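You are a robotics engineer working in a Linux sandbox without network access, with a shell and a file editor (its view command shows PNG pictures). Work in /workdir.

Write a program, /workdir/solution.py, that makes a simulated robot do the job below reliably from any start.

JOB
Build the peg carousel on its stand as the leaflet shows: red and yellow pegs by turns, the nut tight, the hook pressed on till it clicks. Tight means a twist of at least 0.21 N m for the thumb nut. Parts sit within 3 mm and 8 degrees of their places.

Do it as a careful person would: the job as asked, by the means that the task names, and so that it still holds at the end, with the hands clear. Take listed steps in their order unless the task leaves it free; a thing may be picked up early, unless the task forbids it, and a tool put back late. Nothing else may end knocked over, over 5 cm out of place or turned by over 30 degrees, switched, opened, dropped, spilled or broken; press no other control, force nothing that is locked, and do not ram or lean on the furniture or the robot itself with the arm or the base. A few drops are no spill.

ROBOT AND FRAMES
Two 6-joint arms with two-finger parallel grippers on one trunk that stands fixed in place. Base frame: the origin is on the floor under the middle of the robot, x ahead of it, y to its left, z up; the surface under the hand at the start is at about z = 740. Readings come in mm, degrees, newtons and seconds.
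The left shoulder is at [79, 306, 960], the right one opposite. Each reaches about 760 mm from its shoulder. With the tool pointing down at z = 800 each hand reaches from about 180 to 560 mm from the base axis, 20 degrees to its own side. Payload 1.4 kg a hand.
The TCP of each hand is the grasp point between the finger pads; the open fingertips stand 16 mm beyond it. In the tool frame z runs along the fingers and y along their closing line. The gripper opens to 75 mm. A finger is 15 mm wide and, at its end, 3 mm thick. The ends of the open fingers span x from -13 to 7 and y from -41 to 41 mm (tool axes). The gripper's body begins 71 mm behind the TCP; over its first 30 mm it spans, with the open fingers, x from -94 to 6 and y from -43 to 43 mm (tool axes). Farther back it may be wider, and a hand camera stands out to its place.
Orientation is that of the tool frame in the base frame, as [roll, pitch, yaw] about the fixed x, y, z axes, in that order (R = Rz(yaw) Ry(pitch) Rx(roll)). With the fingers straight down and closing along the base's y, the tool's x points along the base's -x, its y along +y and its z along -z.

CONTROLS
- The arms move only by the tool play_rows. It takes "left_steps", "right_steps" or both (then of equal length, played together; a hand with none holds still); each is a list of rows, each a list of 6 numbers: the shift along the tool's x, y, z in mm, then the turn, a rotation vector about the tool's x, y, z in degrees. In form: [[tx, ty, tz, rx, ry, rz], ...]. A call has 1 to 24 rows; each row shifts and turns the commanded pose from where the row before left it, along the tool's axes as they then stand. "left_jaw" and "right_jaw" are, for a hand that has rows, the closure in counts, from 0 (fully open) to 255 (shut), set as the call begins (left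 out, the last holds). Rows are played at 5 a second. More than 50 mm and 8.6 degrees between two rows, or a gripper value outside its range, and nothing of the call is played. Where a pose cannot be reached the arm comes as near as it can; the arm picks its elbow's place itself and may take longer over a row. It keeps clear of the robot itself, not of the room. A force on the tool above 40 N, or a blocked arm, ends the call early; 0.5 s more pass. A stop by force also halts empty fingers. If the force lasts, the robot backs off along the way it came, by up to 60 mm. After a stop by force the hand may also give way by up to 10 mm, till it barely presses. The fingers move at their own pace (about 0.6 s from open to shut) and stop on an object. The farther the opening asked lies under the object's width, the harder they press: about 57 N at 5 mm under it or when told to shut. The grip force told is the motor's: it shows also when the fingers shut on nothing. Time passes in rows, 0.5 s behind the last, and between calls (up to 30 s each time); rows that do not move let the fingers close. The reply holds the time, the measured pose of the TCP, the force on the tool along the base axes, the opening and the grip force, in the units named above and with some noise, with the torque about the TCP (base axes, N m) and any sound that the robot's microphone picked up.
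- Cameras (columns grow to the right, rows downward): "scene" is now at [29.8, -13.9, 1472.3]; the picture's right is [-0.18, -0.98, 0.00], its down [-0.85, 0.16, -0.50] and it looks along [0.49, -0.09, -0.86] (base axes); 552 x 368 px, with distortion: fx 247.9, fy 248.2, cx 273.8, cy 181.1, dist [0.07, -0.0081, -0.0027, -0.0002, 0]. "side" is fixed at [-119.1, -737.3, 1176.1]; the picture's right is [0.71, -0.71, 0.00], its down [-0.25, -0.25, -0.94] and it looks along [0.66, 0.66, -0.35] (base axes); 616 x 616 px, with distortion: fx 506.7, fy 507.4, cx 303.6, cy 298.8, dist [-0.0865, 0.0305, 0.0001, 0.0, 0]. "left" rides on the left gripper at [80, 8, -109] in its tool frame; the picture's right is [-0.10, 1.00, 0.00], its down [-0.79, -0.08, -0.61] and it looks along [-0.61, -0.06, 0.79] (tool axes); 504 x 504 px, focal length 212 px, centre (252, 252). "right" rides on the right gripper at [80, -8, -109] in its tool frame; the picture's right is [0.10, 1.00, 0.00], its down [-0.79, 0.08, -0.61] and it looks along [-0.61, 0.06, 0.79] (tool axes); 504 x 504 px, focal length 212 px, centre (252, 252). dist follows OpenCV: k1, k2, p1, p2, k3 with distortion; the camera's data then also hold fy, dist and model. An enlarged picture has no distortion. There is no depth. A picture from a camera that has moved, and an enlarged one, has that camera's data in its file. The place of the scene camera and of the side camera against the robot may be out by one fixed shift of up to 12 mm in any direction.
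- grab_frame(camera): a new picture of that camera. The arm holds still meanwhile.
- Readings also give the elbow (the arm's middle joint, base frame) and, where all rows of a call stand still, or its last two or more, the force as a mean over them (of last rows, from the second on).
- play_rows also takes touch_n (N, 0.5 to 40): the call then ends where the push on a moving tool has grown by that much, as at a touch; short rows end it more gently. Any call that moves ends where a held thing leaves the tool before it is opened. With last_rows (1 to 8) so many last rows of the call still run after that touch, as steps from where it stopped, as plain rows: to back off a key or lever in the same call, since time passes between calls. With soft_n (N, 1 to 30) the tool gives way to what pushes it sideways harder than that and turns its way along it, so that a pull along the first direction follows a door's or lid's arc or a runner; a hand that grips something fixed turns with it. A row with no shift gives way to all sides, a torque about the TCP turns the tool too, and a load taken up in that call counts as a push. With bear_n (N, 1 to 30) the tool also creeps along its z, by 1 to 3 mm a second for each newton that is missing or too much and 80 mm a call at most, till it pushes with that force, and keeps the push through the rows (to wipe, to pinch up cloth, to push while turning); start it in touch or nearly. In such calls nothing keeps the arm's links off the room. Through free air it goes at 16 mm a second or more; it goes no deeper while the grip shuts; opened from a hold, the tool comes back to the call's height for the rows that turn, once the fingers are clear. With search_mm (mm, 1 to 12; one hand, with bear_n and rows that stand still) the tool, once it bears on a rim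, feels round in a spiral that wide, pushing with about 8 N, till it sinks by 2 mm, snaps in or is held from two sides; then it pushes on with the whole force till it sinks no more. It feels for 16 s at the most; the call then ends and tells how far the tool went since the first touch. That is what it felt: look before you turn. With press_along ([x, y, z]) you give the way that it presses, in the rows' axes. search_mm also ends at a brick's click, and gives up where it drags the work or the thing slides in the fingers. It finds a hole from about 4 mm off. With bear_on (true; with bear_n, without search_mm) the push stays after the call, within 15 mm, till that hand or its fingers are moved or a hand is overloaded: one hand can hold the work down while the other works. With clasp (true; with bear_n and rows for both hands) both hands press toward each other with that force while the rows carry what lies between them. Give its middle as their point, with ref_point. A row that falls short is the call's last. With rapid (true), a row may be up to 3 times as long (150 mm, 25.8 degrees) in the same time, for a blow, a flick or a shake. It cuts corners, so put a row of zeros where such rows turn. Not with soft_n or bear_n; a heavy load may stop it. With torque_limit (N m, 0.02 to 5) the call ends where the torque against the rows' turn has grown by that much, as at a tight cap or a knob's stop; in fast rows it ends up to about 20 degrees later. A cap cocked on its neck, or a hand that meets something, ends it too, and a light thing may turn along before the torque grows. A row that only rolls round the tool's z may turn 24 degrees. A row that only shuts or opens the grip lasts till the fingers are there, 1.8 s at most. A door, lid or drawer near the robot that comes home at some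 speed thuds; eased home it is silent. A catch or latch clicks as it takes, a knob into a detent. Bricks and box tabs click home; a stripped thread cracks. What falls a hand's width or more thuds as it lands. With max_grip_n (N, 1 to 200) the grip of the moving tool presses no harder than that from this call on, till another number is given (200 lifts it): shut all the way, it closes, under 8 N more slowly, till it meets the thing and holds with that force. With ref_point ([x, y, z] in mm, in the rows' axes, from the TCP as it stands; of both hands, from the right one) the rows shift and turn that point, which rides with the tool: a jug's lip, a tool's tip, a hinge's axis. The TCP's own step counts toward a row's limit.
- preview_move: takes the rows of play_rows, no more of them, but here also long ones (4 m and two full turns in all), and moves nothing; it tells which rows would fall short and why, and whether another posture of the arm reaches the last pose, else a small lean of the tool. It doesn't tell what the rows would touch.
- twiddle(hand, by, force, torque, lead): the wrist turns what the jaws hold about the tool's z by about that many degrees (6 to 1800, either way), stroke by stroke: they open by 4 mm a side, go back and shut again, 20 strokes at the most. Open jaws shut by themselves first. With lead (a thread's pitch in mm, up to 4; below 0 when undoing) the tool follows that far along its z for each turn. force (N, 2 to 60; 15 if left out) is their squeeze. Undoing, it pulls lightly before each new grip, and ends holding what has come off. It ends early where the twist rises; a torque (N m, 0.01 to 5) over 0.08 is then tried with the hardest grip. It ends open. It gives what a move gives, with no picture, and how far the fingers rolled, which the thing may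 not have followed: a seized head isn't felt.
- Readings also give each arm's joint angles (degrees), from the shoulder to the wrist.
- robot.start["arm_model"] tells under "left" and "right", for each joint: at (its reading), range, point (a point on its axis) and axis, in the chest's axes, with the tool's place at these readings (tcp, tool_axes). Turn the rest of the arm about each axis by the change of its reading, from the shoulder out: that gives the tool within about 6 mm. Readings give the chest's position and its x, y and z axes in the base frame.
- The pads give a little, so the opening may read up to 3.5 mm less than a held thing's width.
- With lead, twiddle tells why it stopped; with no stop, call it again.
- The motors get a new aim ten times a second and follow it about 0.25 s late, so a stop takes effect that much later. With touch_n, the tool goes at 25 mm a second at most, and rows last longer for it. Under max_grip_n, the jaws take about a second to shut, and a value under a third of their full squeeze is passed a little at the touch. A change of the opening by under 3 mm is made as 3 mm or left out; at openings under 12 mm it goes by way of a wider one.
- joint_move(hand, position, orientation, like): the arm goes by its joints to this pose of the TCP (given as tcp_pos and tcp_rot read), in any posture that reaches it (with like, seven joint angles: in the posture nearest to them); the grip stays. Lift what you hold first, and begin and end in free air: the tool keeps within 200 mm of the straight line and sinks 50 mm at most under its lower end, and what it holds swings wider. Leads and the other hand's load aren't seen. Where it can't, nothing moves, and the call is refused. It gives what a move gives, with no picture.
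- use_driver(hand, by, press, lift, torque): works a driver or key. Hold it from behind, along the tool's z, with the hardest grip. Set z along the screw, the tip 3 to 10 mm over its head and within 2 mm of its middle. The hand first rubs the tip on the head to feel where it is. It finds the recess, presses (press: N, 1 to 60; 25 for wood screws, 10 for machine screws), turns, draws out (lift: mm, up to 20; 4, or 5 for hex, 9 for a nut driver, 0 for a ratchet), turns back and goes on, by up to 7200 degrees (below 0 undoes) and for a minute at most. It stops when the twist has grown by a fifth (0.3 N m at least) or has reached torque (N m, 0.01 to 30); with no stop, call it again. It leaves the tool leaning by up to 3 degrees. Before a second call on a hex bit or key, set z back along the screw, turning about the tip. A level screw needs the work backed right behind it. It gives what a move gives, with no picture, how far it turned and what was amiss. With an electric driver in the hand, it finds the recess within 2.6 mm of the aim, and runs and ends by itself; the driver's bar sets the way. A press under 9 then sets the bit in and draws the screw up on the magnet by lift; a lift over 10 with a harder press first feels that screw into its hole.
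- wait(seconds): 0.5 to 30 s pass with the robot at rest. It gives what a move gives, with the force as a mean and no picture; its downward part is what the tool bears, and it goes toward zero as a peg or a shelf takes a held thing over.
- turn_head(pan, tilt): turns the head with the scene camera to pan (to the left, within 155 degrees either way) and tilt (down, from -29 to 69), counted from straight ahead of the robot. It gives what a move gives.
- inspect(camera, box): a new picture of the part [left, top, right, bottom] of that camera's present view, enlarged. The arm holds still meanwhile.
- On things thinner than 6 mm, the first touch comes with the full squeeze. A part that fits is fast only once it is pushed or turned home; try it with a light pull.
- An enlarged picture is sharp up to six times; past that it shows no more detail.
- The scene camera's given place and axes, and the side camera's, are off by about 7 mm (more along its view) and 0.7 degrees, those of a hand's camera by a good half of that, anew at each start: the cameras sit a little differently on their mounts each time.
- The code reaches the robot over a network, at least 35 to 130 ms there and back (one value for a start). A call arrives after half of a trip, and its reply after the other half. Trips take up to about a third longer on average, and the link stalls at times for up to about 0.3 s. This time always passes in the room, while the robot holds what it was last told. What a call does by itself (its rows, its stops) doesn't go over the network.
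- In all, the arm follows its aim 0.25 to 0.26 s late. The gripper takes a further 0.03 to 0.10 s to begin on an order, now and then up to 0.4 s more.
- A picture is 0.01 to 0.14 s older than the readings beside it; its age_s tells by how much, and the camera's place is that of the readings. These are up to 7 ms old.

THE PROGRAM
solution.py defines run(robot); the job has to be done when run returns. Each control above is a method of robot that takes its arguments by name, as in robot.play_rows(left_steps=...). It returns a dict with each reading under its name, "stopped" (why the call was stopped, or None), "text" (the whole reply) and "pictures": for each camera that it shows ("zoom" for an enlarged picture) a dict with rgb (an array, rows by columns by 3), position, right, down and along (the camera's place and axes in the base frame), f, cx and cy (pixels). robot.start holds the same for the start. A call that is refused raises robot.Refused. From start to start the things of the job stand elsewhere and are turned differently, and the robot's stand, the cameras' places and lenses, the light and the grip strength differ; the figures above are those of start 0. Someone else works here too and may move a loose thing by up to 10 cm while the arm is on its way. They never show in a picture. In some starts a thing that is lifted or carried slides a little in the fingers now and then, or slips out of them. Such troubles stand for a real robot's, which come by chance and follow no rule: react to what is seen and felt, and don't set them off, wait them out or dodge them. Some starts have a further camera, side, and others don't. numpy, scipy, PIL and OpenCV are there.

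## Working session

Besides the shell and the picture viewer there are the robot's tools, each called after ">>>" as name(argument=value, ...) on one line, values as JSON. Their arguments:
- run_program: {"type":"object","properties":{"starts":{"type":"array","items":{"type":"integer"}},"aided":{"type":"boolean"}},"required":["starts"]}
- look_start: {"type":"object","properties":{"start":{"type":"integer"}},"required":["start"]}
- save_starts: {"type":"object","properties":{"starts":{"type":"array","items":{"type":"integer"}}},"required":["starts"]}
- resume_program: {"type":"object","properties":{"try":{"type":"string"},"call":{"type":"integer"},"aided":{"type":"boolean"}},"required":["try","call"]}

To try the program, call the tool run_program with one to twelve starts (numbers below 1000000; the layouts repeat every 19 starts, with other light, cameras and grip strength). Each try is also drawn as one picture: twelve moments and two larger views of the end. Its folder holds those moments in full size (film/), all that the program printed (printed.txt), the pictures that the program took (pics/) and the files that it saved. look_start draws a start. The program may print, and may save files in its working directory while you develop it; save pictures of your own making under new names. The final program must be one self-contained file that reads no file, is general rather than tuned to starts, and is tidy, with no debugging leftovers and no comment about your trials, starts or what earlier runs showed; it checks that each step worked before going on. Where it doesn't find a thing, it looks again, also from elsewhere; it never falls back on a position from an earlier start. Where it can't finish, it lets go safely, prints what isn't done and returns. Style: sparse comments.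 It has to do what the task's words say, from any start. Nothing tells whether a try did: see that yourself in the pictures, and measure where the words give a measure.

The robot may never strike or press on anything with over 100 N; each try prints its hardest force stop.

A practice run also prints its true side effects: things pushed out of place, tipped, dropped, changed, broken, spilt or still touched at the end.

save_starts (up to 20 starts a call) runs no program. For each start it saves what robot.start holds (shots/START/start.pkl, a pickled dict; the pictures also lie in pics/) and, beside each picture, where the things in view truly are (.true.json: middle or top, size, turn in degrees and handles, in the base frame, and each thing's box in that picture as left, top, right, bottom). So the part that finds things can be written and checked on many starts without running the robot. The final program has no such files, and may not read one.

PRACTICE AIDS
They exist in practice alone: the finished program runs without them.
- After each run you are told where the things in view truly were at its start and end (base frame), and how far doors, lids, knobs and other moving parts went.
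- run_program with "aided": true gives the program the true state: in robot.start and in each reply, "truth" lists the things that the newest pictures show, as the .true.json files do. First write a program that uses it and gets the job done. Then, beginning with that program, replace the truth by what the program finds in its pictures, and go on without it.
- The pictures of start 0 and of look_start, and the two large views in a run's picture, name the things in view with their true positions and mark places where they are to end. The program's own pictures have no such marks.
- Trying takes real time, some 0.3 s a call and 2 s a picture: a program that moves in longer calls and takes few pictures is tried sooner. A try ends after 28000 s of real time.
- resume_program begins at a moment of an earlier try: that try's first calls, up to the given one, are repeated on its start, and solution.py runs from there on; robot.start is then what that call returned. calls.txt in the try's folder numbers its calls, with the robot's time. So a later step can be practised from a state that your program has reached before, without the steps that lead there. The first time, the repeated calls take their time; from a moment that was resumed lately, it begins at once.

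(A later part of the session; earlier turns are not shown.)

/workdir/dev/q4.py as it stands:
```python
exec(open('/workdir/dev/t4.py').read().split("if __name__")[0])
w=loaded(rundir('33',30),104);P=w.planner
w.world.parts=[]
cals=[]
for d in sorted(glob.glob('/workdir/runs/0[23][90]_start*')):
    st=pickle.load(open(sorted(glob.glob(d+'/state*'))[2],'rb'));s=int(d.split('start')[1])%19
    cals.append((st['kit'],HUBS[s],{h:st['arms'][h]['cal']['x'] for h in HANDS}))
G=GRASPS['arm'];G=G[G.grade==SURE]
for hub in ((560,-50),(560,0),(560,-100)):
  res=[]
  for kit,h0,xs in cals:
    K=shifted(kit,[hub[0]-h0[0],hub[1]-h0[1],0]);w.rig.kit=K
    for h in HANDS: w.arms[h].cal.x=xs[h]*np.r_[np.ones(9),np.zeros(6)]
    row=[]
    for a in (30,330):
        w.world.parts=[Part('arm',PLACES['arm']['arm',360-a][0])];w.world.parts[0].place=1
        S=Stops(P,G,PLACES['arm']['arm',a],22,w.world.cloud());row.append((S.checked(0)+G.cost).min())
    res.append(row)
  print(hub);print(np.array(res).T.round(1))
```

```bash
cd /workdir; cat src/h_route.py
```

```text
# ---------------------------------------------------------------- plans

HOP, PASS, DETOUR, HAND_GAP, RACK_DROP = 1.3, 1.4, 6.0, 5.0, 8.0
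OPENINGS = (20.0, 9.0)
COMPASS = rot(EZ, np.arange(0, 360, 22.5)) @ EX
EXITS = np.r_[[EZ], unit(COMPASS + 1.7 * EZ), unit(COMPASS + 0.7 * EZ), unit(COMPASS + 0.15 * EZ)]
STABLE = {'arm': [0], 'red': [1, 2], 'yellow': [1, 2], 'cover': [0], 'nut': [0], 'hook': [1, 2]}
SLOTS = np.array([pose(rot(EZ, yaw), [x, y, RACK_TOP]) for x in RACK_X for y in range(-330, -205, 15) for yaw in (90.0, 270.0)])


def hanging(T):
    return (T[..., 2, 3] > RACK_TOP - 3) & (T[..., 2, 3] < RACK_TOP + RACK_DROP + 1) & (T[..., 2, 2] > 0.9)


def steady(kind, T):
    """Whether a part stays as it is when it is let go on the mat."""
    return (T[..., 2, :3] @ np.array([rest[2, :3] for rest, _ in RESTS[kind]]).T).max(-1) > 0.99


class Leg:
    """What a hand does next with a part: fit it, stop with it on the mat, pass it on, or just take it and see."""

    def __init__(self, cost=NEVER, h=0, g=0, action='take', target=None, detail=None):
        self.cost, self.hand, self.g, self.action, self.target, self.detail = cost, HANDS[h], g, action, target, detail

    def __lt__(self, other):
        return self.cost < other.cost


class Planner:
    """Judges tool poses by the arms' reach, by the room round them and by what has failed there."""

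    def __init__(self, arms, world):
        self.arms, self.world, self.rng, self.failed = arms, world, np.random.default_rng(0), {hand: [] for hand in HANDS}

    def reach(self, hand, T, rise=0.0):
        """The cost of a hand's posture at tool poses, also when backed off and lifted."""
        cost = sum((1.2 * (unlike(T, X) < 1) for X in self.failed[hand]), np.zeros(len(T)))
        for X, weight in ((T, 1.0), (backed(T, LOOK_BACK), 0.2), (shifted(T, rise * EZ), 0.5)):
            k = np.flatnonzero(np.isfinite(cost))
            q, margin = self.arms[hand].joints(X[k])
            strain = 1.2 * np.exp(-np.maximum(margin, 0) / 8) + 0.5 * np.exp((26 - np.maximum(q[:, 2], 26)) / 20)
            cost[k] += np.where(margin > 2, weight * strain, NEVER)
            if X is T:
                cost += 0.1 * (q[:, 5] / 90) ** 2 + 0.6 * (1 + T[:, 2, 2])
                fine = np.isfinite(cost)
                cost[fine] += np.where(self.world.wrist_room(hand, q[fine]) > 10, 0, NEVER)
        return cost

    def access(self, T, width, cloud):
        """The cost of the tight spots on the way to tool poses, and the opening to come with."""
        cost, opening = np.full(len(T), NEVER), width + OPENINGS[0]
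        shut = np.minimum(gripper_room(T, width, cloud), 8.0)
        for extra, price in zip(OPENINGS, (0, 0.35)):
            room = np.minimum(floor_room(T, width + extra) * 2 + 1, shut)
            for back in (0, 8, 20, 36, LOOK_BACK):
                todo = np.flatnonzero((room > 1.2) & (cost > price + 0.1))
                if len(todo):
                    room[todo] = np.minimum(room[todo], gripper_room(backed(T[todo], back), width[todo] + extra, cloud))
            new = np.where((room > 1.2) & (cost > price + 0.1), price + 1.5 * ((8 - room) / 7) ** 2, NEVER)
            cost, opening = np.minimum(cost, new), np.where(new < cost, width + extra, opening)
        fine = np.flatnonzero(np.isfinite(cost))
        if len(fine):
            cost[fine] += 0.7 * (least(SIGHT_FIELD, T[fine], cloud[::2], SIGHT.points) < 0)
        return cost, opening

    def exits(self, part, cloud):
        """The shifts that take a lying part clear without catching on anything, the steepest first."""
        steps, found = np.arange(0, 76, 5.0), []
        for way in EXITS:
            room = part_room(part.kind, shifted(np.array([part.T] * len(steps)), steps[:, None] * way), cloud)
            clear = (room > 8) & (steps >= 30)
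            end = clear.argmax() if clear.any() else len(steps) - 1
            if room[:end + 1].min() > min(room[0], 1.0) - 1.7 and room[end] > 3:
                found.append(way * steps[end])
                if way[2] == 1 or len(found) == 4:
                    break
        return found

    def lifts(self, part, T, width, cloud):
        """For each tool pose, the shift that takes the part clear, or zeros."""
        lifts = np.zeros((len(T), 3))
        for way in self.exits(part, cloud):
            k = np.flatnonzero(~lifts.any(1))
            for share in (0.3, 0.6, 1.0):
                k = k[gripper_room(shifted(T[k], share * way), width[k], cloud) > 0.5]
            lifts[k] = way
        return lifts

    def takes(self, part, cloud):
        """For each hand and grasp, the cost of taking a part up."""
        grasps = GRASPS[part.kind]
        cost = Stops(self, grasps, part.T[None], 30, cloud).checked(0) + grasps.cost
        g = np.flatnonzero(np.isfinite(cost).any(0))
        cost[:, g[~self.lifts(part, part.T @ grasps.T[g], grasps.width[g], cloud).any(1)]] = NEVER
        return cost

    def spots(self, part, rests, cloud, count=100):
        """Free places on the mat or in the rack where a part may be put down, and a cost for each."""
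        rng, n = self.rng, 1500
        T = pose(rot(EZ, rng.uniform(0, 360, n)), np.c_[rng.uniform(-170, 110, n), rng.uniform(-370, 370, n), np.zeros(n)])
        T = T @ np.array(rests)[np.arange(n) % len(rests)]
        T = np.concatenate([part.spots[~hanging(part.spots)], T])
        P = apply(T, block(*zip(part.shape.low, part.shape.high)))
        T = T[(floor_height(P - 8 * EX) == 0).all(1) & (floor_height(P) == 0).all(1) & (np.linalg.norm(P[..., :2], axis=2).min(1) > 105)]
        T = T[part_room(part.kind, T, cloud) > 12][:count]
        others = [p for p in self.world.loose() if p is not part]
        if part.kind in PEGS:
            slots = SLOTS[part_room(part.kind, SLOTS, cloud_of([(HUB, STILL)] + [p.body for p in others])) > 10]
            T = np.r_[slots, shifted(slots[:len(slots) * (part.T is None)], RACK_DROP * EZ), T]
        apart = np.linalg.norm(apply(T, part.shape.centre)[:, None] - np.array([p.centre for p in others] + [ORIGIN]), axis=2)
        crowd = np.exp(-(apart / 70) ** 2).sum(1)
        return T, np.where(hanging(T), 0.3 * crowd + (T[:, 2, 3] - RACK_TOP) / 10, 1.5 * crowd + 2.0 * ~steady(part.kind, T))

    def meeting(self, left, right, cloud):
        """The cost and the pose of a part in the air at which both hands have it by these grasps."""
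        wrists = unit(apply(left, -TOOL_OFFSET) - apply(right, -TOOL_OFFSET))
        ways = [unit([x, 1, z]) for x in (-0.5, 0, 0.5) for z in (-0.45, 0, 0.45)]
        R = np.concatenate([rot(way, np.arange(0.0, 360, 15)) @ swing(wrists, way) for way in ways])
        middle = apply(inv(self.world.kit), ORIGIN)[1]
        spots = np.array([[x, middle + y, z] for x in (-135, -70) for y in (-70, 0, 70) for z in (120, 170, 235)])
        X = pose(R, spots[:, None] - R @ (left[:3, 3] + right[:3, 3]) / 2).reshape(-1, 4, 4)
        cost = 0.3 * self.reach('left', X @ left) + 0.3 * self.reach('right', X @ right) + np.repeat(spots[:, 2] - 120, len(R)) / 250
        best = np.argsort(cost)[:150]
        best = best[np.isfinite(cost[best])]
        best = best[arms_apart('left', *(self.arms[hand].joints(X[best] @ T)[0] for hand, T in zip(HANDS, (left, right)))) > 8]
        for T in (left, backed(left, LOOK_BACK), right, backed(right, LOOK_BACK)):
            best = best[np.minimum(gripper_room(X[best] @ T, 50, cloud), floor_room(X[best] @ T, 50)) > 16]
        return (cost[best[0]], X[best[0]]) if len(best) else (NEVER, None)


class Stops:
    """The cost of each hand and grasp at some poses of a part. Obstacles are looked at only when asked for."""

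    def __init__(self, planner, grasps, poses, rise, cloud, wanted=True):
        self.planner, self.grasps, self.poses, self.cloud = planner, grasps, poses, cloud
        self.cost = np.full((len(poses), 2, len(grasps)), NEVER, np.float32)
        self.known = np.zeros((len(poses), len(grasps)), bool)
        n, g = np.nonzero((poses[:, 2, :3] @ grasps.T[:, :3, 2].T < -0.15) & wanted)
        T = poses[n] @ grasps.T[g]
        for h, hand in enumerate(HANDS):
            self.cost[n, h, g] = planner.reach(hand, T, np.broadcast_to(rise, (len(poses), 1))[n])
        n, g = np.nonzero(np.isfinite(self.cost).any(1))
        low = floor_room(poses[n] @ grasps.T[g], grasps.width[g] + OPENINGS[1]) < 0.1
        self.cost[n[low], :, g[low]] = NEVER

    def check(self, n, g):
        n, g = np.unique(np.c_[n, g][~self.known[n, g]], axis=0).T
        if len(n):
            self.cost[n, :, g] += self.planner.access(self.poses[n] @ self.grasps.T[g], self.grasps.width[g], self.cloud)[0][:, None]
            self.known[n, g] = True

    def checked(self, n):
        g = np.flatnonzero(np.isfinite(self.cost[n]).any(0))
        self.check(np.full(len(g), n), g)
        return self.cost[n]

    def best(self, start):
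        """The least total cost, with its pose, hand and grasp."""
        for _ in range(30):
            total = (self.cost + start).ravel()
            order = np.flatnonzero(np.isfinite(total))
            if not len(order):
                break
            order = order[np.argsort(total[order])]
            n, h, g = np.unravel_index(order, self.cost.shape)
            done = self.known[n, g]
            k = done.argmax()
            if done[k] and total[order[k]] < total[order[0]] + 0.15:
                return total[order[k]], n[k], h[k], g[k]
            self.check(n[~done][:80], g[~done][:80])
        total = np.where(self.known[:, None], self.cost + start, NEVER)
        return (total.min(), *np.unravel_index(total.argmin(), total.shape))


class Route:
    """The ways of taking a part, lying or held, to one of some goal poses."""

    def __init__(self, planner, part, goals, holder=None):
        self.planner, self.part, self.goals, self.grasps = planner, part, goals, GRASPS[part.kind]
        self.cloud = planner.world.cloud(part)
        if holder:
            self.grasps = self.grasps.with_grip(backed(holder.grip, 1.0), holder.width + 1.5, min(holder.grade, INTERIM))
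            start = np.full((2, len(self.grasps)), NEVER)
            start[HANDS.index(holder.hand), -1] = 0
        else:
            start = planner.takes(part, self.cloud)
        rough = np.where(self.grasps.grade == ROUGH, start, NEVER)
        self.unsure = Leg(rough.min() + HOP + 2.2, *np.unravel_index(rough.argmin(), rough.shape))
        self.start = np.where(self.grasps.grade == ROUGH, NEVER, start)
        self.end, self.backs, self.hop = None, {}, HOP + 0.25 * max(part.moves - bool(holder), 0)

    def first_leg(self, aside=False):
        """The first leg of the cheapest way. A part that goes aside is only put down where it can be had later."""
        if not np.isfinite(self.start).any():
            return self.unsure
        part = self.part
        if aside:
            self.cloud = np.r_[self.cloud, CAROUSELS[part.kind]]
        drops = np.tile(DROPS[part.kind], len(self.goals))[:, None]
        goals = shifted(np.repeat(self.goals, len(DROPS[part.kind]), 0), drops * EZ)
        self.end = Stops(self.planner, self.grasps, goals, HOVER[part.kind] - drops, self.planner.world.cloud(part), self.grasps.grade == SURE)
        self.end.cost += drops[..., None] / 25
        if aside:
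            return min(self.by_stop(NEVER, 0.0), self.unsure)
        cost, n, h, g = self.end.best(self.start)
        best = Leg(cost, h, g, 'fit', n // len(DROPS[part.kind]), drops[n, 0])
        if best.cost > self.start.min() + self.hop + 0.6:
            best = min(best, self.by_stop(best.cost, 0.8))
        if best.cost > self.start.min() + PASS + 0.9 and part.kind not in ('nut', 'cover'):
            best = min(best, self.by_passing(best.cost))
        return min(best, self.unsure)

    def by_stop(self, limit, rack_cost):
        grasps, start, part = self.grasps, self.start, self.part
        rests = [RESTS[part.kind][n][0] for n in STABLE[part.kind]]
        if part.kind == 'arm':
            rests.append(max((T for T, _ in RESTS['arm']), key=lambda T: T[2, :3] @ part.lay[2, :3]))
        if part.T is None and not steady(part.kind, part.lay):
            rests.append(resting(part.kind, part.lay[:3, :3]))
        spots, crowding = self.planner.spots(part, rests, self.cloud)
        crowding += rack_cost * hanging(spots)
        detour = DETOUR * (1 + hanging(spots) * (rack_cost > 0))
        onward = self.end.cost.min(0) + grasps.cost
        sparse = (np.arange(len(grasps)) % 3 == 0) & (grasps.cost < 1.2) & (grasps.grade != ROUGH)
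        wanted = np.isfinite(start).any(0) & (start.min(0) < start.min() + 2) | np.isfinite(onward).any(0) & sparse
        middle = Stops(self.planner, grasps, spots, np.where(hanging(spots), HOVER['red'], 30)[:, None], self.cloud, wanted)
        bound = (middle.cost + start).min((1, 2)) + self.hop + crowding
        bound += np.minimum((middle.cost + onward).min((1, 2)), detour + middle.cost.min((1, 2)))
        best, order = Leg(limit), np.argsort(bound)
        level = hanging(spots[order]) * (1 + (spots[order, 2, 3] > RACK_TOP + 3))
        for s in np.r_[order[level == 1][:4], order[level == 2][:4], order[level == 0][:10]]:
            if bound[s] < best.cost - 0.1:
                there = middle.checked(s)
                h, g = np.unravel_index((start + there).argmin(), there.shape)
                cost = start[h, g] + there[h, g] + self.hop + crowding[s] + min(self.end.best(there + grasps.cost)[0], detour[s] + there.min())
                best = min(best, Leg(cost, h, g, 'stop', spots[s]))
        if best.action != 'stop':
            return Leg()
        part.spots = np.r_[[best.target], part.spots[:3]]
        return best

    def beside(self, g, wanted):
        """The cost of each wanted grasp while the other hand has the part by grasp g."""
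        grasps, T = self.grasps, self.grasps.T[g]
        cost = np.full(len(grasps), NEVER)
        k = np.flatnonzero(wanted & (grasps.cost < 1.2) & (grasps.grade != ROUGH) & (grasps.T[:, :3, 2] @ T[:3, 2] < 0.45))
        k = k[::len(k) // 400 + 1]
        cloud = np.r_[gripper_cloud(T, grasps.width[g] + 6), gripper_cloud(backed(T, 25), grasps.width[g] + 12)[::3]]
        room = np.full(len(k), HAND_GAP + 10)
        for back in (0, 20, 45):
            todo = room > HAND_GAP
            room[todo] = np.minimum(room[todo], gripper_room(backed(grasps.T[k[todo]], back), grasps.width[k[todo]] + 14, cloud))
        cost[k] = np.where(room > HAND_GAP, grasps.cost[k] + ((HAND_GAP + 10 - room) / 10) ** 2, NEVER)
        return cost

    def handed_back(self, h):
        """For each grasp of the other hand, the cost of passing the part to hand h and fitting it."""
        if h not in self.backs:
            grasps, mine = self.grasps, np.arange(2)[:, None] == h
            ends = grasps.varied(np.where(mine, self.end.cost.min(0) + grasps.cost, NEVER), 4)
            self.backs[h] = PASS + np.min([self.beside(g, True) + self.end.best(
                np.where(mine & (unlike(grasps.T, grasps.T[g]) < 0.5), grasps.cost, NEVER))[0] for _, g in ends], 0)
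        return self.backs[h]

    def laid_down(self):
        """For each grasp, about the cost of laying the part down, taking it anew and fitting it."""
        grasps, flat = self.grasps, False
        for n in STABLE[self.part.kind]:
            T = RESTS[self.part.kind][n][0] @ grasps.T
            flat |= (T[:, 2, 2] < -0.8) & (floor_room(T, grasps.width + OPENINGS[1]) > 1)
        return np.where(flat, self.end.best(np.where(flat, grasps.cost, NEVER))[0] + self.hop + 1.5 + DETOUR * self.part.passed, NEVER)

    def by_passing(self, limit):
        """Hand the part over. The other hand then fits it, lays it down or hands it back."""
        grasps, best = self.grasps, Leg(limit)
        onward, laid = self.end.cost.min(0), self.laid_down()
        for h, g in grasps.varied(self.start, 7):
            base, there = self.start[h, g] + PASS, np.full(onward.shape, NEVER)
            for then, least_cost in (('fit', onward[1 - h].min()), ('lay', laid.min()), ('pass', PASS + onward[h].min())):
                if base + least_cost > best.cost - 0.4:
                    continue
                rest = np.where(np.isfinite(onward[1 - h]), 0, NEVER) if then == 'fit' else laid if then == 'lay' else self.handed_back(h)
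                there[1 - h] = self.beside(g, np.isfinite(rest)) + rest
                for _ in range(4):
                    cost, taker = self.end.best(there)[::3] if then == 'fit' else (there.min(), there[1 - h].argmin())
                    if base + cost >= best.cost:
                        break
                    effort, X = self.planner.meeting(*grasps.T[[g, taker] if h == 0 else [taker, g]], self.cloud)
                    best = min(best, Leg(base + cost + effort, h, g, 'pass', X, taker))
                    if effort < 0.8:
                        break
                    there[:, unlike(grasps.T, grasps.T[taker]) < 1] = NEVER
        return best if best.action == 'pass' else Leg()


# ---------------------------------------------------------------- sliding a part that can't be grasped

RUN_UP = 6.0
TIPS = both_fingers(rectangle((-5, 7), (0, 2.8), TIP), 0)
LEANS = np.array([rot(EZ, way) @ rot(EY, -tilt) @ DOWN @ rot(EZ, roll) for tilt in (0, 14, 28, 42, 52, 59)
                  for way in range(0, 360 if tilt else 1, 15) for roll in range(0, 360, 30 if tilt else 15)])


def strokes(part):
    """Yields a point for the fingertips, a way, and the part's pose after each 5 mm of that way.

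    The cover is drawn along by its top, any other part is pushed from behind."""
    P = apply(part.T, SKINS[part.shape])
    middle, inertia = P.mean(0), P[:, :2].var(0).sum()
    for way in COMPASS:
        if part.kind == 'cover':
            for touch in apply(part.T, np.r_[circle(10.5, 15.3, 4), circle(32, 3.2, 6)]):
                yield touch, way, shifted(np.array([part.T] * 27), np.arange(27)[:, None] * 5 * way)
            continue
        for aside in np.array([0, -1, 1, -2, 2, -3, 3, -4.5, 4.5, -6, 6]) * np.sqrt(inertia) / 4:
            across = (P - middle) @ np.cross(EZ, way) - aside
            near = P[np.abs(across) < 4]
            if len(near) and across.min() < -3 and across.max() > 3:
                touch, poses = middle + aside * np.cross(EZ, way) + ((near - middle) @ way).min() * way, [part.T]
                touch[2] = max(near[:, 2].min() + 1, floor_height(touch - RUN_UP * way) + 2.5, floor_height(touch) + 2.5)
                while len(poses) < 23 and gap(poses[-1], part.T)[1] < 80:
                    at, centre = apply(poses[-1] @ inv(part.T), np.array([touch, middle]))
                    lever = (at - centre) * [1, 1, 0]
                    turn = np.degrees(np.cross(lever, 5 * way)[2] / (inertia + lever @ lever))
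                    poses.append(shifted(turned(poses[-1], rot(EZ, turn), at), 5 * way))
                yield touch, way, np.array(poses)


def stroke_room(T, run_up, shift, cloud):
    """The room that shut fingers have as they come, make a stroke and leave, for each pose at the first touch."""
    room = np.full(len(T), 8.0)
    for X in ([backed(shifted(T, end), back) for back in (0, 15, 35, LOOK_BACK) for end in (run_up, shift)]
              + [shifted(T, share * shift) for share in np.arange(0, 1, 7 / np.linalg.norm(shift))]):
        k = np.flatnonzero(room > 2)
        if len(k):
            room[k] = np.minimum(room[k], np.minimum(gripper_room(X[k], 0, cloud), 4 * floor_room(X[k], 0)))
    return room


def finger_stroke(planner, part, touch, way, length, cloud):
    """The cheapest way for shut fingers to make a stroke: the cost, the hand and its pose at the first touch."""
    pushing = part.kind != 'cover'
    tips = TIPS @ np.swapaxes(LEANS, 1, 2)
    share = np.exp(tips @ (way * pushing - EZ) / 1.5)[..., None]
    T = pose(LEANS, touch - np.c_[((share * tips).sum(1) / share.sum(1))[:, :2], tips[..., 2].min(1)])
    run_up, own, early = -RUN_UP * way if pushing else 3 * EZ, cloud_of([part.body]), np.zeros(len(T))
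    # Fingers that reach over a part meet it with their flanks, before their tips would.
    for _ in range(4 * pushing):
        early += 3 * (gripper_room(shifted(T, run_up - early[:, None] * way), 0, own) < 2.5)
    T = shifted(T, -early[:, None] * way)
    start, end = shifted(T, run_up), shifted(T, way * length)
    cost = np.array([planner.reach(hand, start, 20) + 0.5 * planner.reach(hand, end, 20) for hand in HANDS]) + early / 10
    k = np.flatnonzero(np.isfinite(cost).any(0))
    for back in (0, 15):
        k = k[gripper_room(backed(start[k], back), 0, own) > 1.0]
    room = stroke_room(T[k], run_up, way * length, cloud)
    if not (room > 2).any():
        return NEVER, None, None
    cost = np.where(room > 2, cost[:, k] + (8 - room) / 6, NEVER)
    h, n = np.unravel_index(cost.argmin(), cost.shape)
    return cost[h, n], HANDS[h], T[k[n]]


def plan_slide(planner, part):
    """How to slide a part to where it can be grasped: a hand, its pose at the first touch and a shift; or None."""
    cloud, own = planner.world.cloud(part), SKINS[part.shape][::3]
    snug = min(part_room(part.kind, part.T[None], cloud)[0], 2)
    options, ends, costs = [], [], []
    for touch, way, poses in strokes(part):
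        P = apply(poses, own)
        height = (P[..., 2] - floor_height(P)).min(1)
        inside = (P[..., :2] > [MAT_X[0] - 5, WORK_Y[0] + 20]).all((1, 2)) & (P[..., :2] < [WORK_X[1], WORK_Y[1] - 20]).all((1, 2))
        rub = snug - part_room(part.kind, poses, cloud)
        for n in {min(n, len(poses) - 1) for n in (4, 7, 11, 18, 26)}:
            if inside[n] and height[:n + 1].min() > min(height[0], 0) - 2:
                options.append((touch, way, 5.0 * n))
                ends.append(poses[n])
                costs.append(n / 30 + gap(poses[n], part.T)[1] / 60 + 3.0 * (rub[:n + 1].max() > 1.5))
    if not ends:
        return None
    grasps = GRASPS[part.kind]
    grasps = grasps[planner.rng.permutation(len(grasps))[:800]]
    stops = Stops(planner, grasps, np.array(ends), 30, np.r_[cloud, CAROUSELS[part.kind]])
    worth = grasps.cost + 2.0 * (grasps.grade == ROUGH)
    shoulders = apply(inv(planner.world.kit), np.array(list(ARM_BASE.values())))
    awkward = np.abs(np.linalg.norm(apply(np.array([part.T] + ends), part.shape.centre)[:, None, :2] - shoulders[:, :2], axis=2).min(1) - 450)
    hopeless = DETOUR + awkward[1:] / 50 - np.array([length for *_, length in options]) / 100
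    hopeless[awkward[1:] > max(awkward[0], 90)] = NEVER
    bound = costs + np.minimum((stops.cost + worth).min((1, 2)), hopeless)
    best = (NEVER, None)
    for s in np.argsort(bound):
        if bound[s] >= best[0] - 0.5:
            break
        cost = costs[s] + min((stops.checked(s) + worth).min(), hopeless[s])
        if cost < best[0] - 0.5:
            touch, way, length = options[s]
            effort, hand, T = finger_stroke(planner, part, touch, way, length, cloud)
            best = min(best, (cost + effort, (hand, T, way * length)), key=lambda b: b[0])
    note('slide', part.kind, '%.1f' % best[0], best[1] and (best[1][0], best[1][1][:3, 2], apply(inv(part.T) @ best[1][1], TIP * EZ), best[1][2]))  #DBG
    return best[1]
```

```bash
cd /workdir; cat src/l_job.py src/m_run.py; cat src/j_skill.py
```

```text
# ---------------------------------------------------------------- the job

class Builder(Fitter):
    """Decides what to do next, till the carousel stands."""

    def open_places(self, kinds):
        filled = [p.place for p in self.world.parts]
        return [place for kind in kinds for place in PLACES[kind] if place not in filled]

    def seats(self, part):
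        """The open seats for a part. The far arms go in first, as the near ones would be in the hand's way."""
        places = self.open_places([part.kind])
        if part.kind == 'arm':
            places = [p for p in places if abs(wrap(p[1])) == min(abs(wrap(a)) for _, a in places)]
        return [(place, T) for place in places for T in PLACES[part.kind][place]]

    def plan(self, part, aside=False, holder=None):
        goals = np.array([self.seat(*seat) for seat in self.seats(part)])
        t = time.process_time()  #DBG
        leg = Route(self.planner, part, goals, holder).first_leg(aside)
        note('plan', part.kind, 'held' if holder else part.centre.round(), 'aside' * aside, leg.hand, leg.action, '%.1f' % leg.cost, 'cpu %.1f' % (time.process_time() - t))  #DBG
        return leg

    def lay(self, arm, target):
        """Put the held part on the mat or hang it in the rack. Returns whether it was let go."""
        if arm.held.kind in PEGS and hanging(target):
            drop = target[2, 3] - RACK_TOP
            return self.fit(arm, None, shifted(target, -drop * EZ), drop)
        return self.put_down(arm, target)

    def move(self, part, leg, aside=False):
        """Take a part up and bring it to its place, or to a spot from where it gets there more easily."""
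        if not self.pick(part, leg):
            return
        arm = self.arms[leg.hand]
        for _ in range(5):
            leg = self.plan(part, aside, arm)
            if leg.cost == NEVER or leg.action == 'take':
                break
            if leg.action == 'pass':
                arm = self.hand_over(arm, leg)
            elif self.lay(arm, leg.target) if leg.action == 'stop' else self.fit(arm, *self.seats(part)[leg.target], leg.detail):
                return
        raise Trouble(f'no way on with a {part.kind}')

    def perched(self, part):
        """Whether a peg hangs by a corner of its head on the outside of the rack, from where it may fall."""
        x, y, z = part.centre
        return part.kind in PEGS and 35 < z < 42 and 8 < min(abs(x - slot) for slot in RACK_X) < 27 and RACK_Y[0] - 12 < y < RACK_Y[1] + 12

    def shut_in(self, part):
        """Whether the growing carousel would make a part hard to get at."""
        if np.hypot(*part.centre[:2]) > 260:
            return False
        cloud = self.world.cloud(part)
        later = self.planner.takes(part, np.r_[cloud, CAROUSELS[part.kind]]).min()
        return later > 3.2 and later > self.planner.takes(part, cloud).min() + 1.0

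    def make_room(self):
        """Move a part that is badly off where it is. Returns whether there was one."""
        loose = sorted((p for p in self.world.loose() if p.moves < 3), key=lambda p: p.centre[0])
        for part in itertools.chain(filter(self.perched, loose), filter(self.shut_in, loose)):
            leg = self.plan(part, part.kind != 'arm')
            if leg.cost < NEVER:
                self.move(part, leg, part.kind != 'arm')
                return True
        return False

    def free(self, part):
        """Help a part that can't be taken: put a neighbour aside or slide it. Returns whether anything was tried."""
        near = [p for p in self.world.loose() if p is not part and np.linalg.norm(p.centre - part.centre) < 170]
        near.sort(key=lambda p: np.linalg.norm(p.centre - part.centre))
        for n, other in enumerate(near[:4]):
            if self.planner.takes(part, self.world.cloud(part, *near[:n + 1])).min() < NEVER:
                leg = self.plan(other, aside=True)
                if leg.cost < NEVER:
                    self.move(other, leg, aside=True)
                    return True
        way = plan_slide(self.planner, part)
        if way:
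            self.slide(part, *way)
        return bool(way)

    def step(self):
        """The kinds of part whose turn it is, or None."""
        slack = [p.kind for p in self.world.parts if p.place and p.kind in ('nut', 'hook') and not p.fast]
        return next((step for step in STEPS if self.open_places(step) or step[0] in slack), None)

    def advance(self, step):
        """Do the next thing for a step."""
        if not self.open_places(step):
            part = next(p for p in self.world.parts if p.kind in step and p.place)
            if part.kind == 'nut':
                return self.tighten(part)
            part.place = None
        if step == STEPS[0] and self.make_room():
            return
        due = [p for p in self.world.loose() if p.kind in step and self.open_places([p.kind])]
        if not due:
            if not self.search([kind for kind in step if self.open_places([kind])]):
                raise Trouble(f'no {step[0]} is seen')
            return
        due.sort(key=lambda p: self.planner.takes(p, self.world.cloud(p)).min())
        best = (Leg(), None)
        for part in due:
            best = min(best, (self.plan(part), part), key=lambda b: b[0].cost)
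            if best[0].cost < 3.5:
                break
        if best[1]:
            self.move(best[1], best[0])
        elif not any(self.free(part) for part in due):
            raise Trouble(f'a {due[0].kind} is out of reach')

    def clear(self):
        """Get the hands free and away from the work."""
        for arm in self.arms.values():
            if arm.held and arm.width < 3:
                arm.held = None
            if self.room(arm, arm.q[None])[0] < 10:
                if arm.squeeze > 2 and not arm.held:
                    arm.jaw(min(arm.width + 12, 75))
                for path in self.escapes(arm, arm.q)[:1]:
                    with contextlib.suppress(Trouble):
                        arm.follow(path[1:])
        for arm in self.arms.values():
            if arm.held:
                leg = self.plan(arm.held, True, arm)
                if not self.lay(arm, leg.target if leg.action == 'stop' else arm.held.lay):
                    raise Trouble('a part could not be put down')

    def undone(self):
        if self.world is None:
            return ['nothing is built']
        missing = [f'{len(self.open_places([kind]))} x {kind} not in place' for kind in SHAPES if self.open_places([kind])]
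        return missing + [f'{p.kind} not fast' for p in self.world.parts if p.kind in ('nut', 'hook') and p.place and not p.fast]

    def build(self):
        """Work till a look at the whole shows the job done."""
        troubles, troubled, checked = 0, False, STEPS[0]
        for _ in range(200):
            save_state(self)  #DBG
            try:
                step = self.step()
                if troubled or (step != checked and step in (STEPS[1], PEGS, None)):
                    self.clear()
                    self.survey()
                    troubled, checked = False, self.step()
                elif step:
                    self.advance(step)
                else:
                    return
            except (Trouble, self.rig.robot.Refused) as trouble:
                note('TROUBLE', trouble)  #DBG
                troubled, troubles = True, troubles + 1
                if troubles > 36:
                    raise
        raise Trouble('the work does not come to an end')

    def leave(self):
        """Put down what is held and take the hands away, as far as that goes."""
        for _ in range(3 * bool(self.world)):
            with contextlib.suppress(Trouble, self.rig.robot.Refused):
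                self.clear()
        for arm in self.arms.values():
            with contextlib.suppress(Trouble, self.rig.robot.Refused):
                if arm.held:
                    self.set_down(arm)
                if self.world:
                    self.park(arm)

    def set_down(self, arm):
        """Lower the held part onto whatever is under it and let go."""
        arm.line(shifted(arm.tool(), -EZ * apply(arm.load(), arm.held.shape.corners)[:, 2].min()), step=4, free=False, touch_n=8)
        self.release(arm, arm.load())


def run(robot):
    builder = Builder(robot)
    try:
        builder.begin()
        builder.build()
    except (Trouble, robot.Refused) as trouble:
        print('Giving up:', trouble)
        builder.leave()
    print('Not done: ' + ', '.join(builder.undone()) if builder.undone() else 'The carousel is built.')


# ---------------------------------------------------------------- taking parts up and putting them down

GRIP_FORCE, DRAG_FORCE = 40, 4.0
ROLLS = [turned(STILL, rot(EX, a), SHAPES['arm'].solids[0].centre) for a in (180, 90, -90)]
UPTURN = ROLLS[0]
OUTLOOKS = np.array([rot(EZ, yaw) @ rot(EY, -tilt) @ DOWN @ rot(EZ, roll) for yaw in range(0, 360, 20)
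                     for tilt in (0, 20, 40, 60) for roll in range(-150, 181 if tilt else -149, 30)])


def centred(grip, planned):
    """A grip as the closing fingers leave it: square to them and in their middle."""
    R = swing(grip[:3, 1], planned[:3, 1]) @ grip[:3, :3]
    return pose(R, grip[:3, 3] + planned[:3, 1] * (planned[:3, 1] @ (planned[:3, 3] - grip[:3, 3])))


def squared(grip):
    """The two grips that may come of closing on an arm's bar across its corners, with their grades."""
    middle, closing = SHAPES['arm'].solids[0].centre, grip[:3, 1]
    return [(turned(grip, swing(closing, axis * np.sign(axis @ closing)), middle), grade)
            for axis, grade in ((EY, SURE), (EZ, INTERIM))]


class Handler(Worker):
    """Takes parts up, passes them on, slides them and puts them down."""

    @contextlib.contextmanager
    def trying(self, arm, T):
        """Plans shun a tool pose at which a step ends in trouble."""
        try:
            yield
        except Trouble:
            self.planner.failed[arm.hand].append(T)
            raise

    def in_sight(self, arm, part, T, shunned):
        """How well a hand's camera shows a part from a tool pose, from 0 to 1, given lines of sight that were no good."""
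        P, eye = apply(part.T, SKINS[part.shape][::8]), (T @ arm.mount)[:3, 3]
        bodies, sight = self.world.bodies(part) + gripper_bodies(T, arm.width), unit(eye - part.centre)
        hidden = np.any([shape.hides(apply(inv(X), P), apply(inv(X), eye), 0) for shape, X in bodies], 0)
        end_on = [part.T[:3, 0], -part.T[:3, 0]] * (part.kind == 'arm')
        return (1 - hidden.mean()) * ramp(sight[2], 0.0, 0.4) * np.prod([ramp(angle(sight, way), 15, 45) for way in shunned + end_on])

    def vantage(self, arm, part, shunned):
        """The joints from which a hand sees a part much better than it does now, or None."""
        now = self.in_sight(arm, part, arm.tool(), shunned)
        note('in sight', '%.2f' % now)  #DBG
        if now > 0.6:
            return None
        T = np.concatenate([pose(OUTLOOKS, part.centre - OUTLOOKS @ apply(arm.mount, far * GAZE)) for far in (215, 280)])
        q, margin = arm.joints(T)
        k = np.flatnonzero(margin > 6)
        k = k[np.argsort(np.abs(q[k] - arm.q).sum(1))[:200]]
        k = k[self.room(arm, q[k]) > 16][:90] if len(k) else k
        worth = [self.in_sight(arm, part, T[n], shunned) - np.abs(q[n] - arm.q).sum() / 1000 - 0.1 * (n >= len(OUTLOOKS)) for n in k]
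        return q[k[np.argmax(worth)]] if max(worth, default=0) > now + 0.05 else None

    def examine(self, arm, part):
        """Look closely at a loose part, from elsewhere if it doesn't show well from where the hand is."""
        home, shunned = arm.q, []
        for _ in range(2):
            better = self.vantage(arm, part, shunned)
            if better is not None:
                self.travel(arm, better)
            self.look(arm)
            if self.fit_lying(part, self.zoom(arm, round_about(apply(part.T, part.shape.corners), 14))):
                break
            shunned.append(unit((arm.tool() @ arm.mount)[:3, 3] - part.centre))
        else:
            self.duds[part.kind].append(part.T)
            raise Trouble(f'a {part.kind} is not where it was')
        if np.abs(arm.q - home).max() > 1:
            self.travel(arm, home)
            self.look(arm)

    def fit_lying(self, part, view):
        """Find how a loose part lies from a close view. Returns whether it is there."""
        kind, others, colour = part.kind, self.world.bodies(part), COLOURS[part.kind]
        alike = [(shape, T) for shape, T in others if (shape.colour == colour).any()]
        weight = evidence(view, colour, masked(view, alike + [(shape, view.T @ T) for shape, T in view.blind]))
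        shaded, least_support = view.shaded(colour), 0.4 if kind == 'nut' else 0.48

        def fitted(starts, likely, settle=True):
            return [judged(shaded, kind, weight, T, others, likely, settle) for T in starts]

        def plausible(fit):
            return fit[1] + fit[2] > 0.7 and fit[2] > least_support

        def rank(fit):
            return fit[0] * (0.2 + fit[2]) * (1 if plausible(fit) else 0.8)

        fits = fitted([part.T], 1.0) + fitted([part.T], 0.95, False) + fitted(part.rivals, 0.9)
        _, _, support, T = max(fits, key=rank)
        if support < 0.78 or not balanced(part.shape, T, others) or kind == 'arm' and tab_shows(view, T, others):
            sight = unit(part.centre - self.scene.T[:3, 3])
            ways = [sight] + [way for way in part.T[:3, :3].T if abs(way[2]) < 0.7]
            fits += fitted([shifted(part.T, way * far) for way in ways for far in (-18, -8, 8, 18)], 0.85)
            fits += fitted([shifted(part.T, sight * far) for far in (-10, 10)], 0.8, False)
            fits += fitted(guesses(view, kind, weight, view.pixel(part.centre))[:6], 0.85)
            rolled = [T] + [T @ roll for roll in ROLLS if kind == 'arm']
            fits += fitted(rolled[1:], 0.9) + fitted([levelled(kind, X) for X in rolled], 0.95)
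            T = max(fits, key=rank)[3]
            fits += fitted([shifted(X, X[:3, 0] * far) for X in (T, levelled(kind, T)) for far in range(-12, 13, 6)], 0.92)
        best = max(fits, key=rank)
        note('examine', kind, 'mean %.2f sup %.2f' % best[1:3], np.argmax([rank(f) for f in fits]), offset_from(best[3], part.T, part.shape.centre), view=view, bodies=[(part.shape, best[3])])  #DBG
        if plausible(best):
            part.T = part.lay = nearest_twin(kind, best[3], part.T)
            part.rivals = []
        return plausible(best)

    def between_fingers(self, arm, part):
        """Whether a part still lies as it did, now that the open fingers stand round it."""
        view, others = self.hand_view(arm, [132, 132, 372, 372]), self.world.bodies(part)
        shown, whole = (visible_edges(view, part.shape, part.T, hiding, 9999)[1].sum() for hiding in (others, ()))
        return shown < max(0.5 * whole, 12) or self.refit(part, [view], spread(1.5, 2))

    def approach(self, arm, T, opening):
        """Bring a hand to where it looks at a tool pose, with the other hand out of the way."""
        self.park(self.other(arm))
        if abs(arm.width - opening) > 5:
            arm.jaw(opening)
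        self.travel(arm, arm.joints(backed(T, LOOK_BACK))[0])

    def close_on(self, arm, T, grasps, g, opening):
        """Shut the fingers on a part that is at pose T."""
        if grasps.grade[g] == ROUGH:
            arm.jaw(0, 6)
        arm.jaw(0, GRIP_FORCE)
        note('grip', 'width %.1f of %.1f' % (arm.width, grasps.width[g]), offset_from(arm.tool(), T @ grasps.T[g], ORIGIN))  #DBG
        if not -4.5 - 3 * (grasps.grade[g] == ROUGH) < arm.width - grasps.width[g] < 4 or arm.width < 3:
            arm.jaw(opening)
            arm.line(backed(arm.tool(), LOOK_BACK))
            raise Trouble('the fingers missed a part')
        arm.grip, arm.grade = centred(inv(T) @ arm.tool(), grasps.T[g]), grasps.grade[g]

    def pick(self, part, leg):
        """Take a part up. Returns False if it lies otherwise than the plan had it."""
        arm, grasps, cloud = self.arms[leg.hand], GRASPS[part.kind], self.world.cloud(part)
        grasp, width = grasps.T[leg.g], grasps.width[[leg.g]]
        planned = part.T @ grasp
        with self.trying(arm, planned):
            self.approach(arm, planned, min(width[0] + 34, 75))
            self.examine(arm, part)
            T = part.T @ grasp
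            T = shifted(T, EZ * np.clip(0.8 - floor_room(T[None], width + OPENINGS[0])[0], 0, 2.0))
            far, turn = gap(planned, T)
            (cost,), (opening,) = self.planner.access(T[None], width, cloud)
            lift, = self.planner.lifts(part, T[None], width, cloud)
            if far > 8 or turn > 12 or cost == NEVER or not lift.any() or arm.joints(T)[1] < 0:
                note('replan', '%.1f %.1f' % (far, turn), cost, lift)  #DBG
                self.planner.failed[arm.hand].append(planned)
                return False
            arm.jaw(opening)
            arm.line(backed(T, 30), step=8)
            arm.line(T, step=5)
            off = arm.settle(T, near=(1.0, 1.0, 0.8), lean=1.2, tries=12)
            note('at', '%.1f' % off, offset_from(arm.tool(), T, ORIGIN), arm.force)  #DBG
            if off > 3.2 or not self.between_fingers(arm, part):
                arm.line(backed(arm.tool(), LOOK_BACK), step=8)
                raise Trouble(f'the fingers do not get round a {part.kind}')
            self.close_on(arm, part.T, grasps, leg.g, opening)
            # Too wide a grip on a hanging peg has the rack in it as well.
            for rise in (2, 4):
                if part.kind in PEGS and hanging(part.T) and arm.width > width[0] + 0.3:
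                    arm.jaw(opening)
                    arm.settle(shifted(T, rise * EZ), near=(1.0, 1.0, 0.6), lean=1.2, tries=6)
                    self.close_on(arm, part.T, grasps, leg.g, opening)
            arm.held, part.T, part.lay = part, None, part.T
            part.moves += 1
            self.lift(arm, lift)
            self.see_held(arm)
            part.lay = shifted(arm.load(), -lift)
        return True

    def lift(self, arm, shift):
        """Lift the gripped part. If it doesn't come, it is let go where it was."""
        start, part, width = arm.tool(), arm.held, arm.width
        for share, most in ((15 / np.linalg.norm(shift), 7), (1, 9)):
            goal = shifted(start, share * shift)
            with contextlib.suppress(Trouble):
                arm.line(goal, step=5)
            note('lift', offset_from(arm.tool(), goal, ORIGIN), arm.force)  #DBG
            if gap(arm.tool(), goal)[0] > most:
                with contextlib.suppress(Trouble):
                    arm.line(start if arm.width > width - 3 else arm.tool(), step=5)
                self.release(arm, part.lay)
                raise Trouble(f'a {part.kind} does not come up')

    def see_held(self, arm, views=None):
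        """Find how the part sits in the fingers. Returns whether it was seen."""
        part, tool = arm.held, arm.tool()
        if arm.width < 3:
            raise Trouble(f'a {part.kind} slipped out')
        views = views or [self.zoom(arm, round_about(apply(arm.load(), part.shape.corners), 12))]
        doubt = doubt_of([2.5, 1.2, 2.5], [1.5, 5, 1.5], tool)
        grips = squared(arm.grip) if arm.grade == ROUGH and arm.width < 12.6 else [(arm.grip, arm.grade)]
        if part.kind == 'hook' or grips[0][1] == ROUGH:
            spin = np.r_[ORIGIN, 8 * arm.load()[:3, 2 if part.kind == 'hook' else 0]]
            doubt += np.outer(spin, spin)

        def near(T, scale):
            return self.locate(views, part.shape, T, scale * doubt, lambda _: self.world.bodies())

        fits = [(*near(tool @ inv(grip), 1), grade) for grip, grade in grips]
        support, T, seen, grade = max(fits, key=lambda fit: fit[0])
        if support < 0.58:
            slid = near(T, 8)
            fits.append(slid)  #DBG
            if slid[0] > support + 0.08:
                support, T, seen = slid
        # From above, an arm that lies on its back looks much like one that doesn't.
        if part.kind == 'arm' and min((met for _, met, shown in seen if shown > 0.3), default=0) < 0.68:
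            upturned = near(T @ UPTURN, 3)
            fits.append(upturned)  #DBG
            if upturned[0] > max(support + 0.08, 0.6):
                (support, T, seen), part.lay = upturned, part.lay @ UPTURN
        note('held', part.kind, ['%.2f' % f[0] for f in fits], to_vec(inv(tool) @ T @ arm.grip), *['%.2f %.1f' % f[1:] for f in seen], views=views, bodies=[(part.shape, T)])  #DBG
        if support > 0.4:
            arm.grip, arm.grade = inv(T) @ tool, grade
        return support > 0.4

    def hand_over(self, giver, leg):
        """Pass the held part to the other hand, which is returned."""
        taker, part = self.other(giver), giver.held
        grasps, g = GRASPS[part.kind], leg.detail
        opening = grasps.width[g] + 14
        self.park(taker)
        with self.trying(taker, leg.target @ grasps.T[g]):
            self.travel(giver, giver.joints(leg.target @ giver.grip)[0])
            self.look(giver)
            self.see_held(giver)
            T = giver.load()
            taker.jaw(opening + 20)
            self.travel(taker, taker.joints(backed(T @ grasps.T[g], LOOK_BACK))[0])
            self.look(taker)
            for back, doubt in ((22, doubt_of(3.5, 3)), (0, doubt_of(2, 2))):
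                near = self.zoom(taker, round_about(apply(T, part.shape.corners), 10))
                near.others = []
                support, X, _ = self.locate([near], part.shape, T, doubt, lambda X: gripper_bodies(X @ giver.grip, giver.width))
                note('offer', '%.2f' % support, offset_from(X, T, part.shape.centre), view=near, bodies=[(part.shape, X)] + gripper_bodies(X @ giver.grip, giver.width))  #DBG
                if support < 0.35 or giver.width < 3:
                    taker.line(backed(taker.tool(), 30))
                    raise Trouble('a hand does not see what the other offers')
                T = X
                taker.jaw(opening)
                taker.line(backed(T @ grasps.T[g], back), step=5)
            taker.settle(T @ grasps.T[g], near=(1.2, 1.2, 1.2), lean=1.5, tries=8)
            self.close_on(taker, T, grasps, g, opening)
        giver.jaw(giver.width + 12)
        giver.held, taker.held, part.passed = None, part, True
        giver.line(backed(giver.tool(), LOOK_BACK), step=7)
        self.park(giver)
        self.see_held(taker)
        return taker

    def release(self, arm, T, place=None):
        part = arm.held
        arm.jaw(arm.width + 9)
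        part.T, part.lay, part.place, part.passed, arm.held = T, T, place, False, None
        arm.line(backed(arm.tool(), LOOK_BACK - 10), step=7)

    def put_down(self, arm, target):
        """Lay the held part on the mat. Returns False if its grip won't do for that."""
        kind, planned = arm.held.kind, target @ arm.grip
        self.park(self.other(arm))
        with self.trying(arm, planned):
            self.travel(arm, arm.joints(shifted(planned, EZ * 30))[0])
            self.look(arm)
            self.see_held(arm)
            T = shifted(target, EZ * 0.5) @ arm.grip
            T = shifted(T, EZ * max(-floor_room(T[None], arm.width + 9)[0], 0))
            if gap(planned, T)[1] > 12 or arm.joints(T)[1] < -2:
                note('poor grip', gap(planned, T), arm.joints(T)[1])  #DBG
                return False
            arm.line(T, step=4)
            self.release(arm, target)
        if not steady(kind, target):
            self.survey()
        return True

    def slide(self, part, hand, T, shift):
        """Slide a part with the tips of the shut fingers, which first touch it at pose T."""
        arm, touch, pushing = self.arms[hand], inv(part.T) @ T, part.kind != 'cover'
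        run_up = -RUN_UP * unit(shift) if pushing else 3 * EZ
        self.planner.failed[hand].append(T)
        self.approach(arm, shifted(T, run_up), 40)
        self.examine(arm, part)
        moved = (apply(part.T @ touch, TIP * EZ) - apply(T, TIP * EZ)) * [1, 1, not pushing]
        # Between fixed things the fingers keep to their planned line.
        if stroke_room(shifted(T, moved)[None], run_up, shift, self.world.cloud(part))[0] < 2:
            aside = moved - (moved @ unit(shift)) * unit(shift)
            if np.linalg.norm(aside) > 3:
                return
            moved -= aside
        if np.linalg.norm(moved) > 12 or gap(part.T @ touch, T)[1] > 25 and pushing:
            return
        T = shifted(T, moved)
        arm.jaw(0, 10)
        arm.line(backed(shifted(T, run_up), 12), step=7)
        arm.line(shifted(T, run_up), step=4)
        arm.settle(shifted(T, run_up), TIP * EZ, near=(1.2, 1.2, 0.8), lean=1.5, tries=4)
        along = np.r_[np.zeros(3), np.linspace(0, 1, int(np.linalg.norm(shift) / 4) + 2)]
        path = arm.joints(shifted(np.array([T] * len(along)), along[:, None] * shift))[0]
        arm.follow([q + arm.lead(q, TIP * EZ, -EZ * DRAG_FORCE * min(n / 3, not pushing)) for n, q in enumerate(path)],
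                   free=False, touch_n=15)
        note('slid', offset_from(arm.tool(), shifted(T, shift), TIP * EZ), arm.force)  #DBG
        arm.line(shifted(arm.tool(), -3 * unit(shift) if pushing else 6 * EZ), step=3)
        arm.line(backed(arm.tool(), LOOK_BACK), step=7)
        part.T = part.lay = shifted(part.T, shift)
        self.survey()
```

```bash
cd /workdir; export OMP_NUM_THREADS=1; sed -i "s|    st=pickle.load(open(sorted(glob.glob(d+'/state\*'))\[2\],'rb'))|    fs=sorted(glob.glob(d+'/state*'))\n    if len(fs)<3: continue\n    st=pickle.load(open(fs[2],'rb'))|" dev/q4.py; time python3 dev/q4.py 2>&1 | tail -20
```

```text
(560, -50)
[[1.4 1.4 1.1 1.4 1.2 1.3 1.4 1.2 1.1 1.1 1.1 1.1 1.4 1.2 1.2 1.3 1.1 1.1 1.1 1.1 1.4 1.1 1.2 1.3]
 [2.4 3.4 1.6 2.3 1.9 2.  2.6 1.9 1.7 1.7 1.6 1.6 2.3 1.9 1.8 2.  1.7 1.6 1.7 1.6 3.5 1.6 1.9 2. ]]
(560, 0)
[[2.  2.4 1.5 1.9 1.7 1.7 2.  1.7 1.5 1.6 1.5 1.5 1.9 1.7 1.6 1.7 1.6 1.5 1.5 1.5 2.5 1.5 1.7 1.7]
 [3.3 1.6 1.5 1.6 1.5 1.5 1.6 2.1 1.9 1.5 1.8 1.5 1.9 1.6 2.  1.7 1.5 1.9 1.5 1.5 1.9 1.7 2.  1.9]]
(560, -100)
[[1.  1.1 0.9 1.  1.  1.  1.1 1.  1.  1.  1.  1.  1.  1.  1.  1.  1.  1.  1.  0.9 1.1 0.9 1.  1. ]
 [1.4 1.5 1.1 1.3 1.2 1.2 1.4 1.2 1.1 1.1 1.1 1.1 1.4 1.2 1.2 1.2 1.1 1.1 1.1 1.1 1.5 1.1 1.2 1.2]]
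real	0m10.967s
user	0m10.679s
sys	0m0.176s
```

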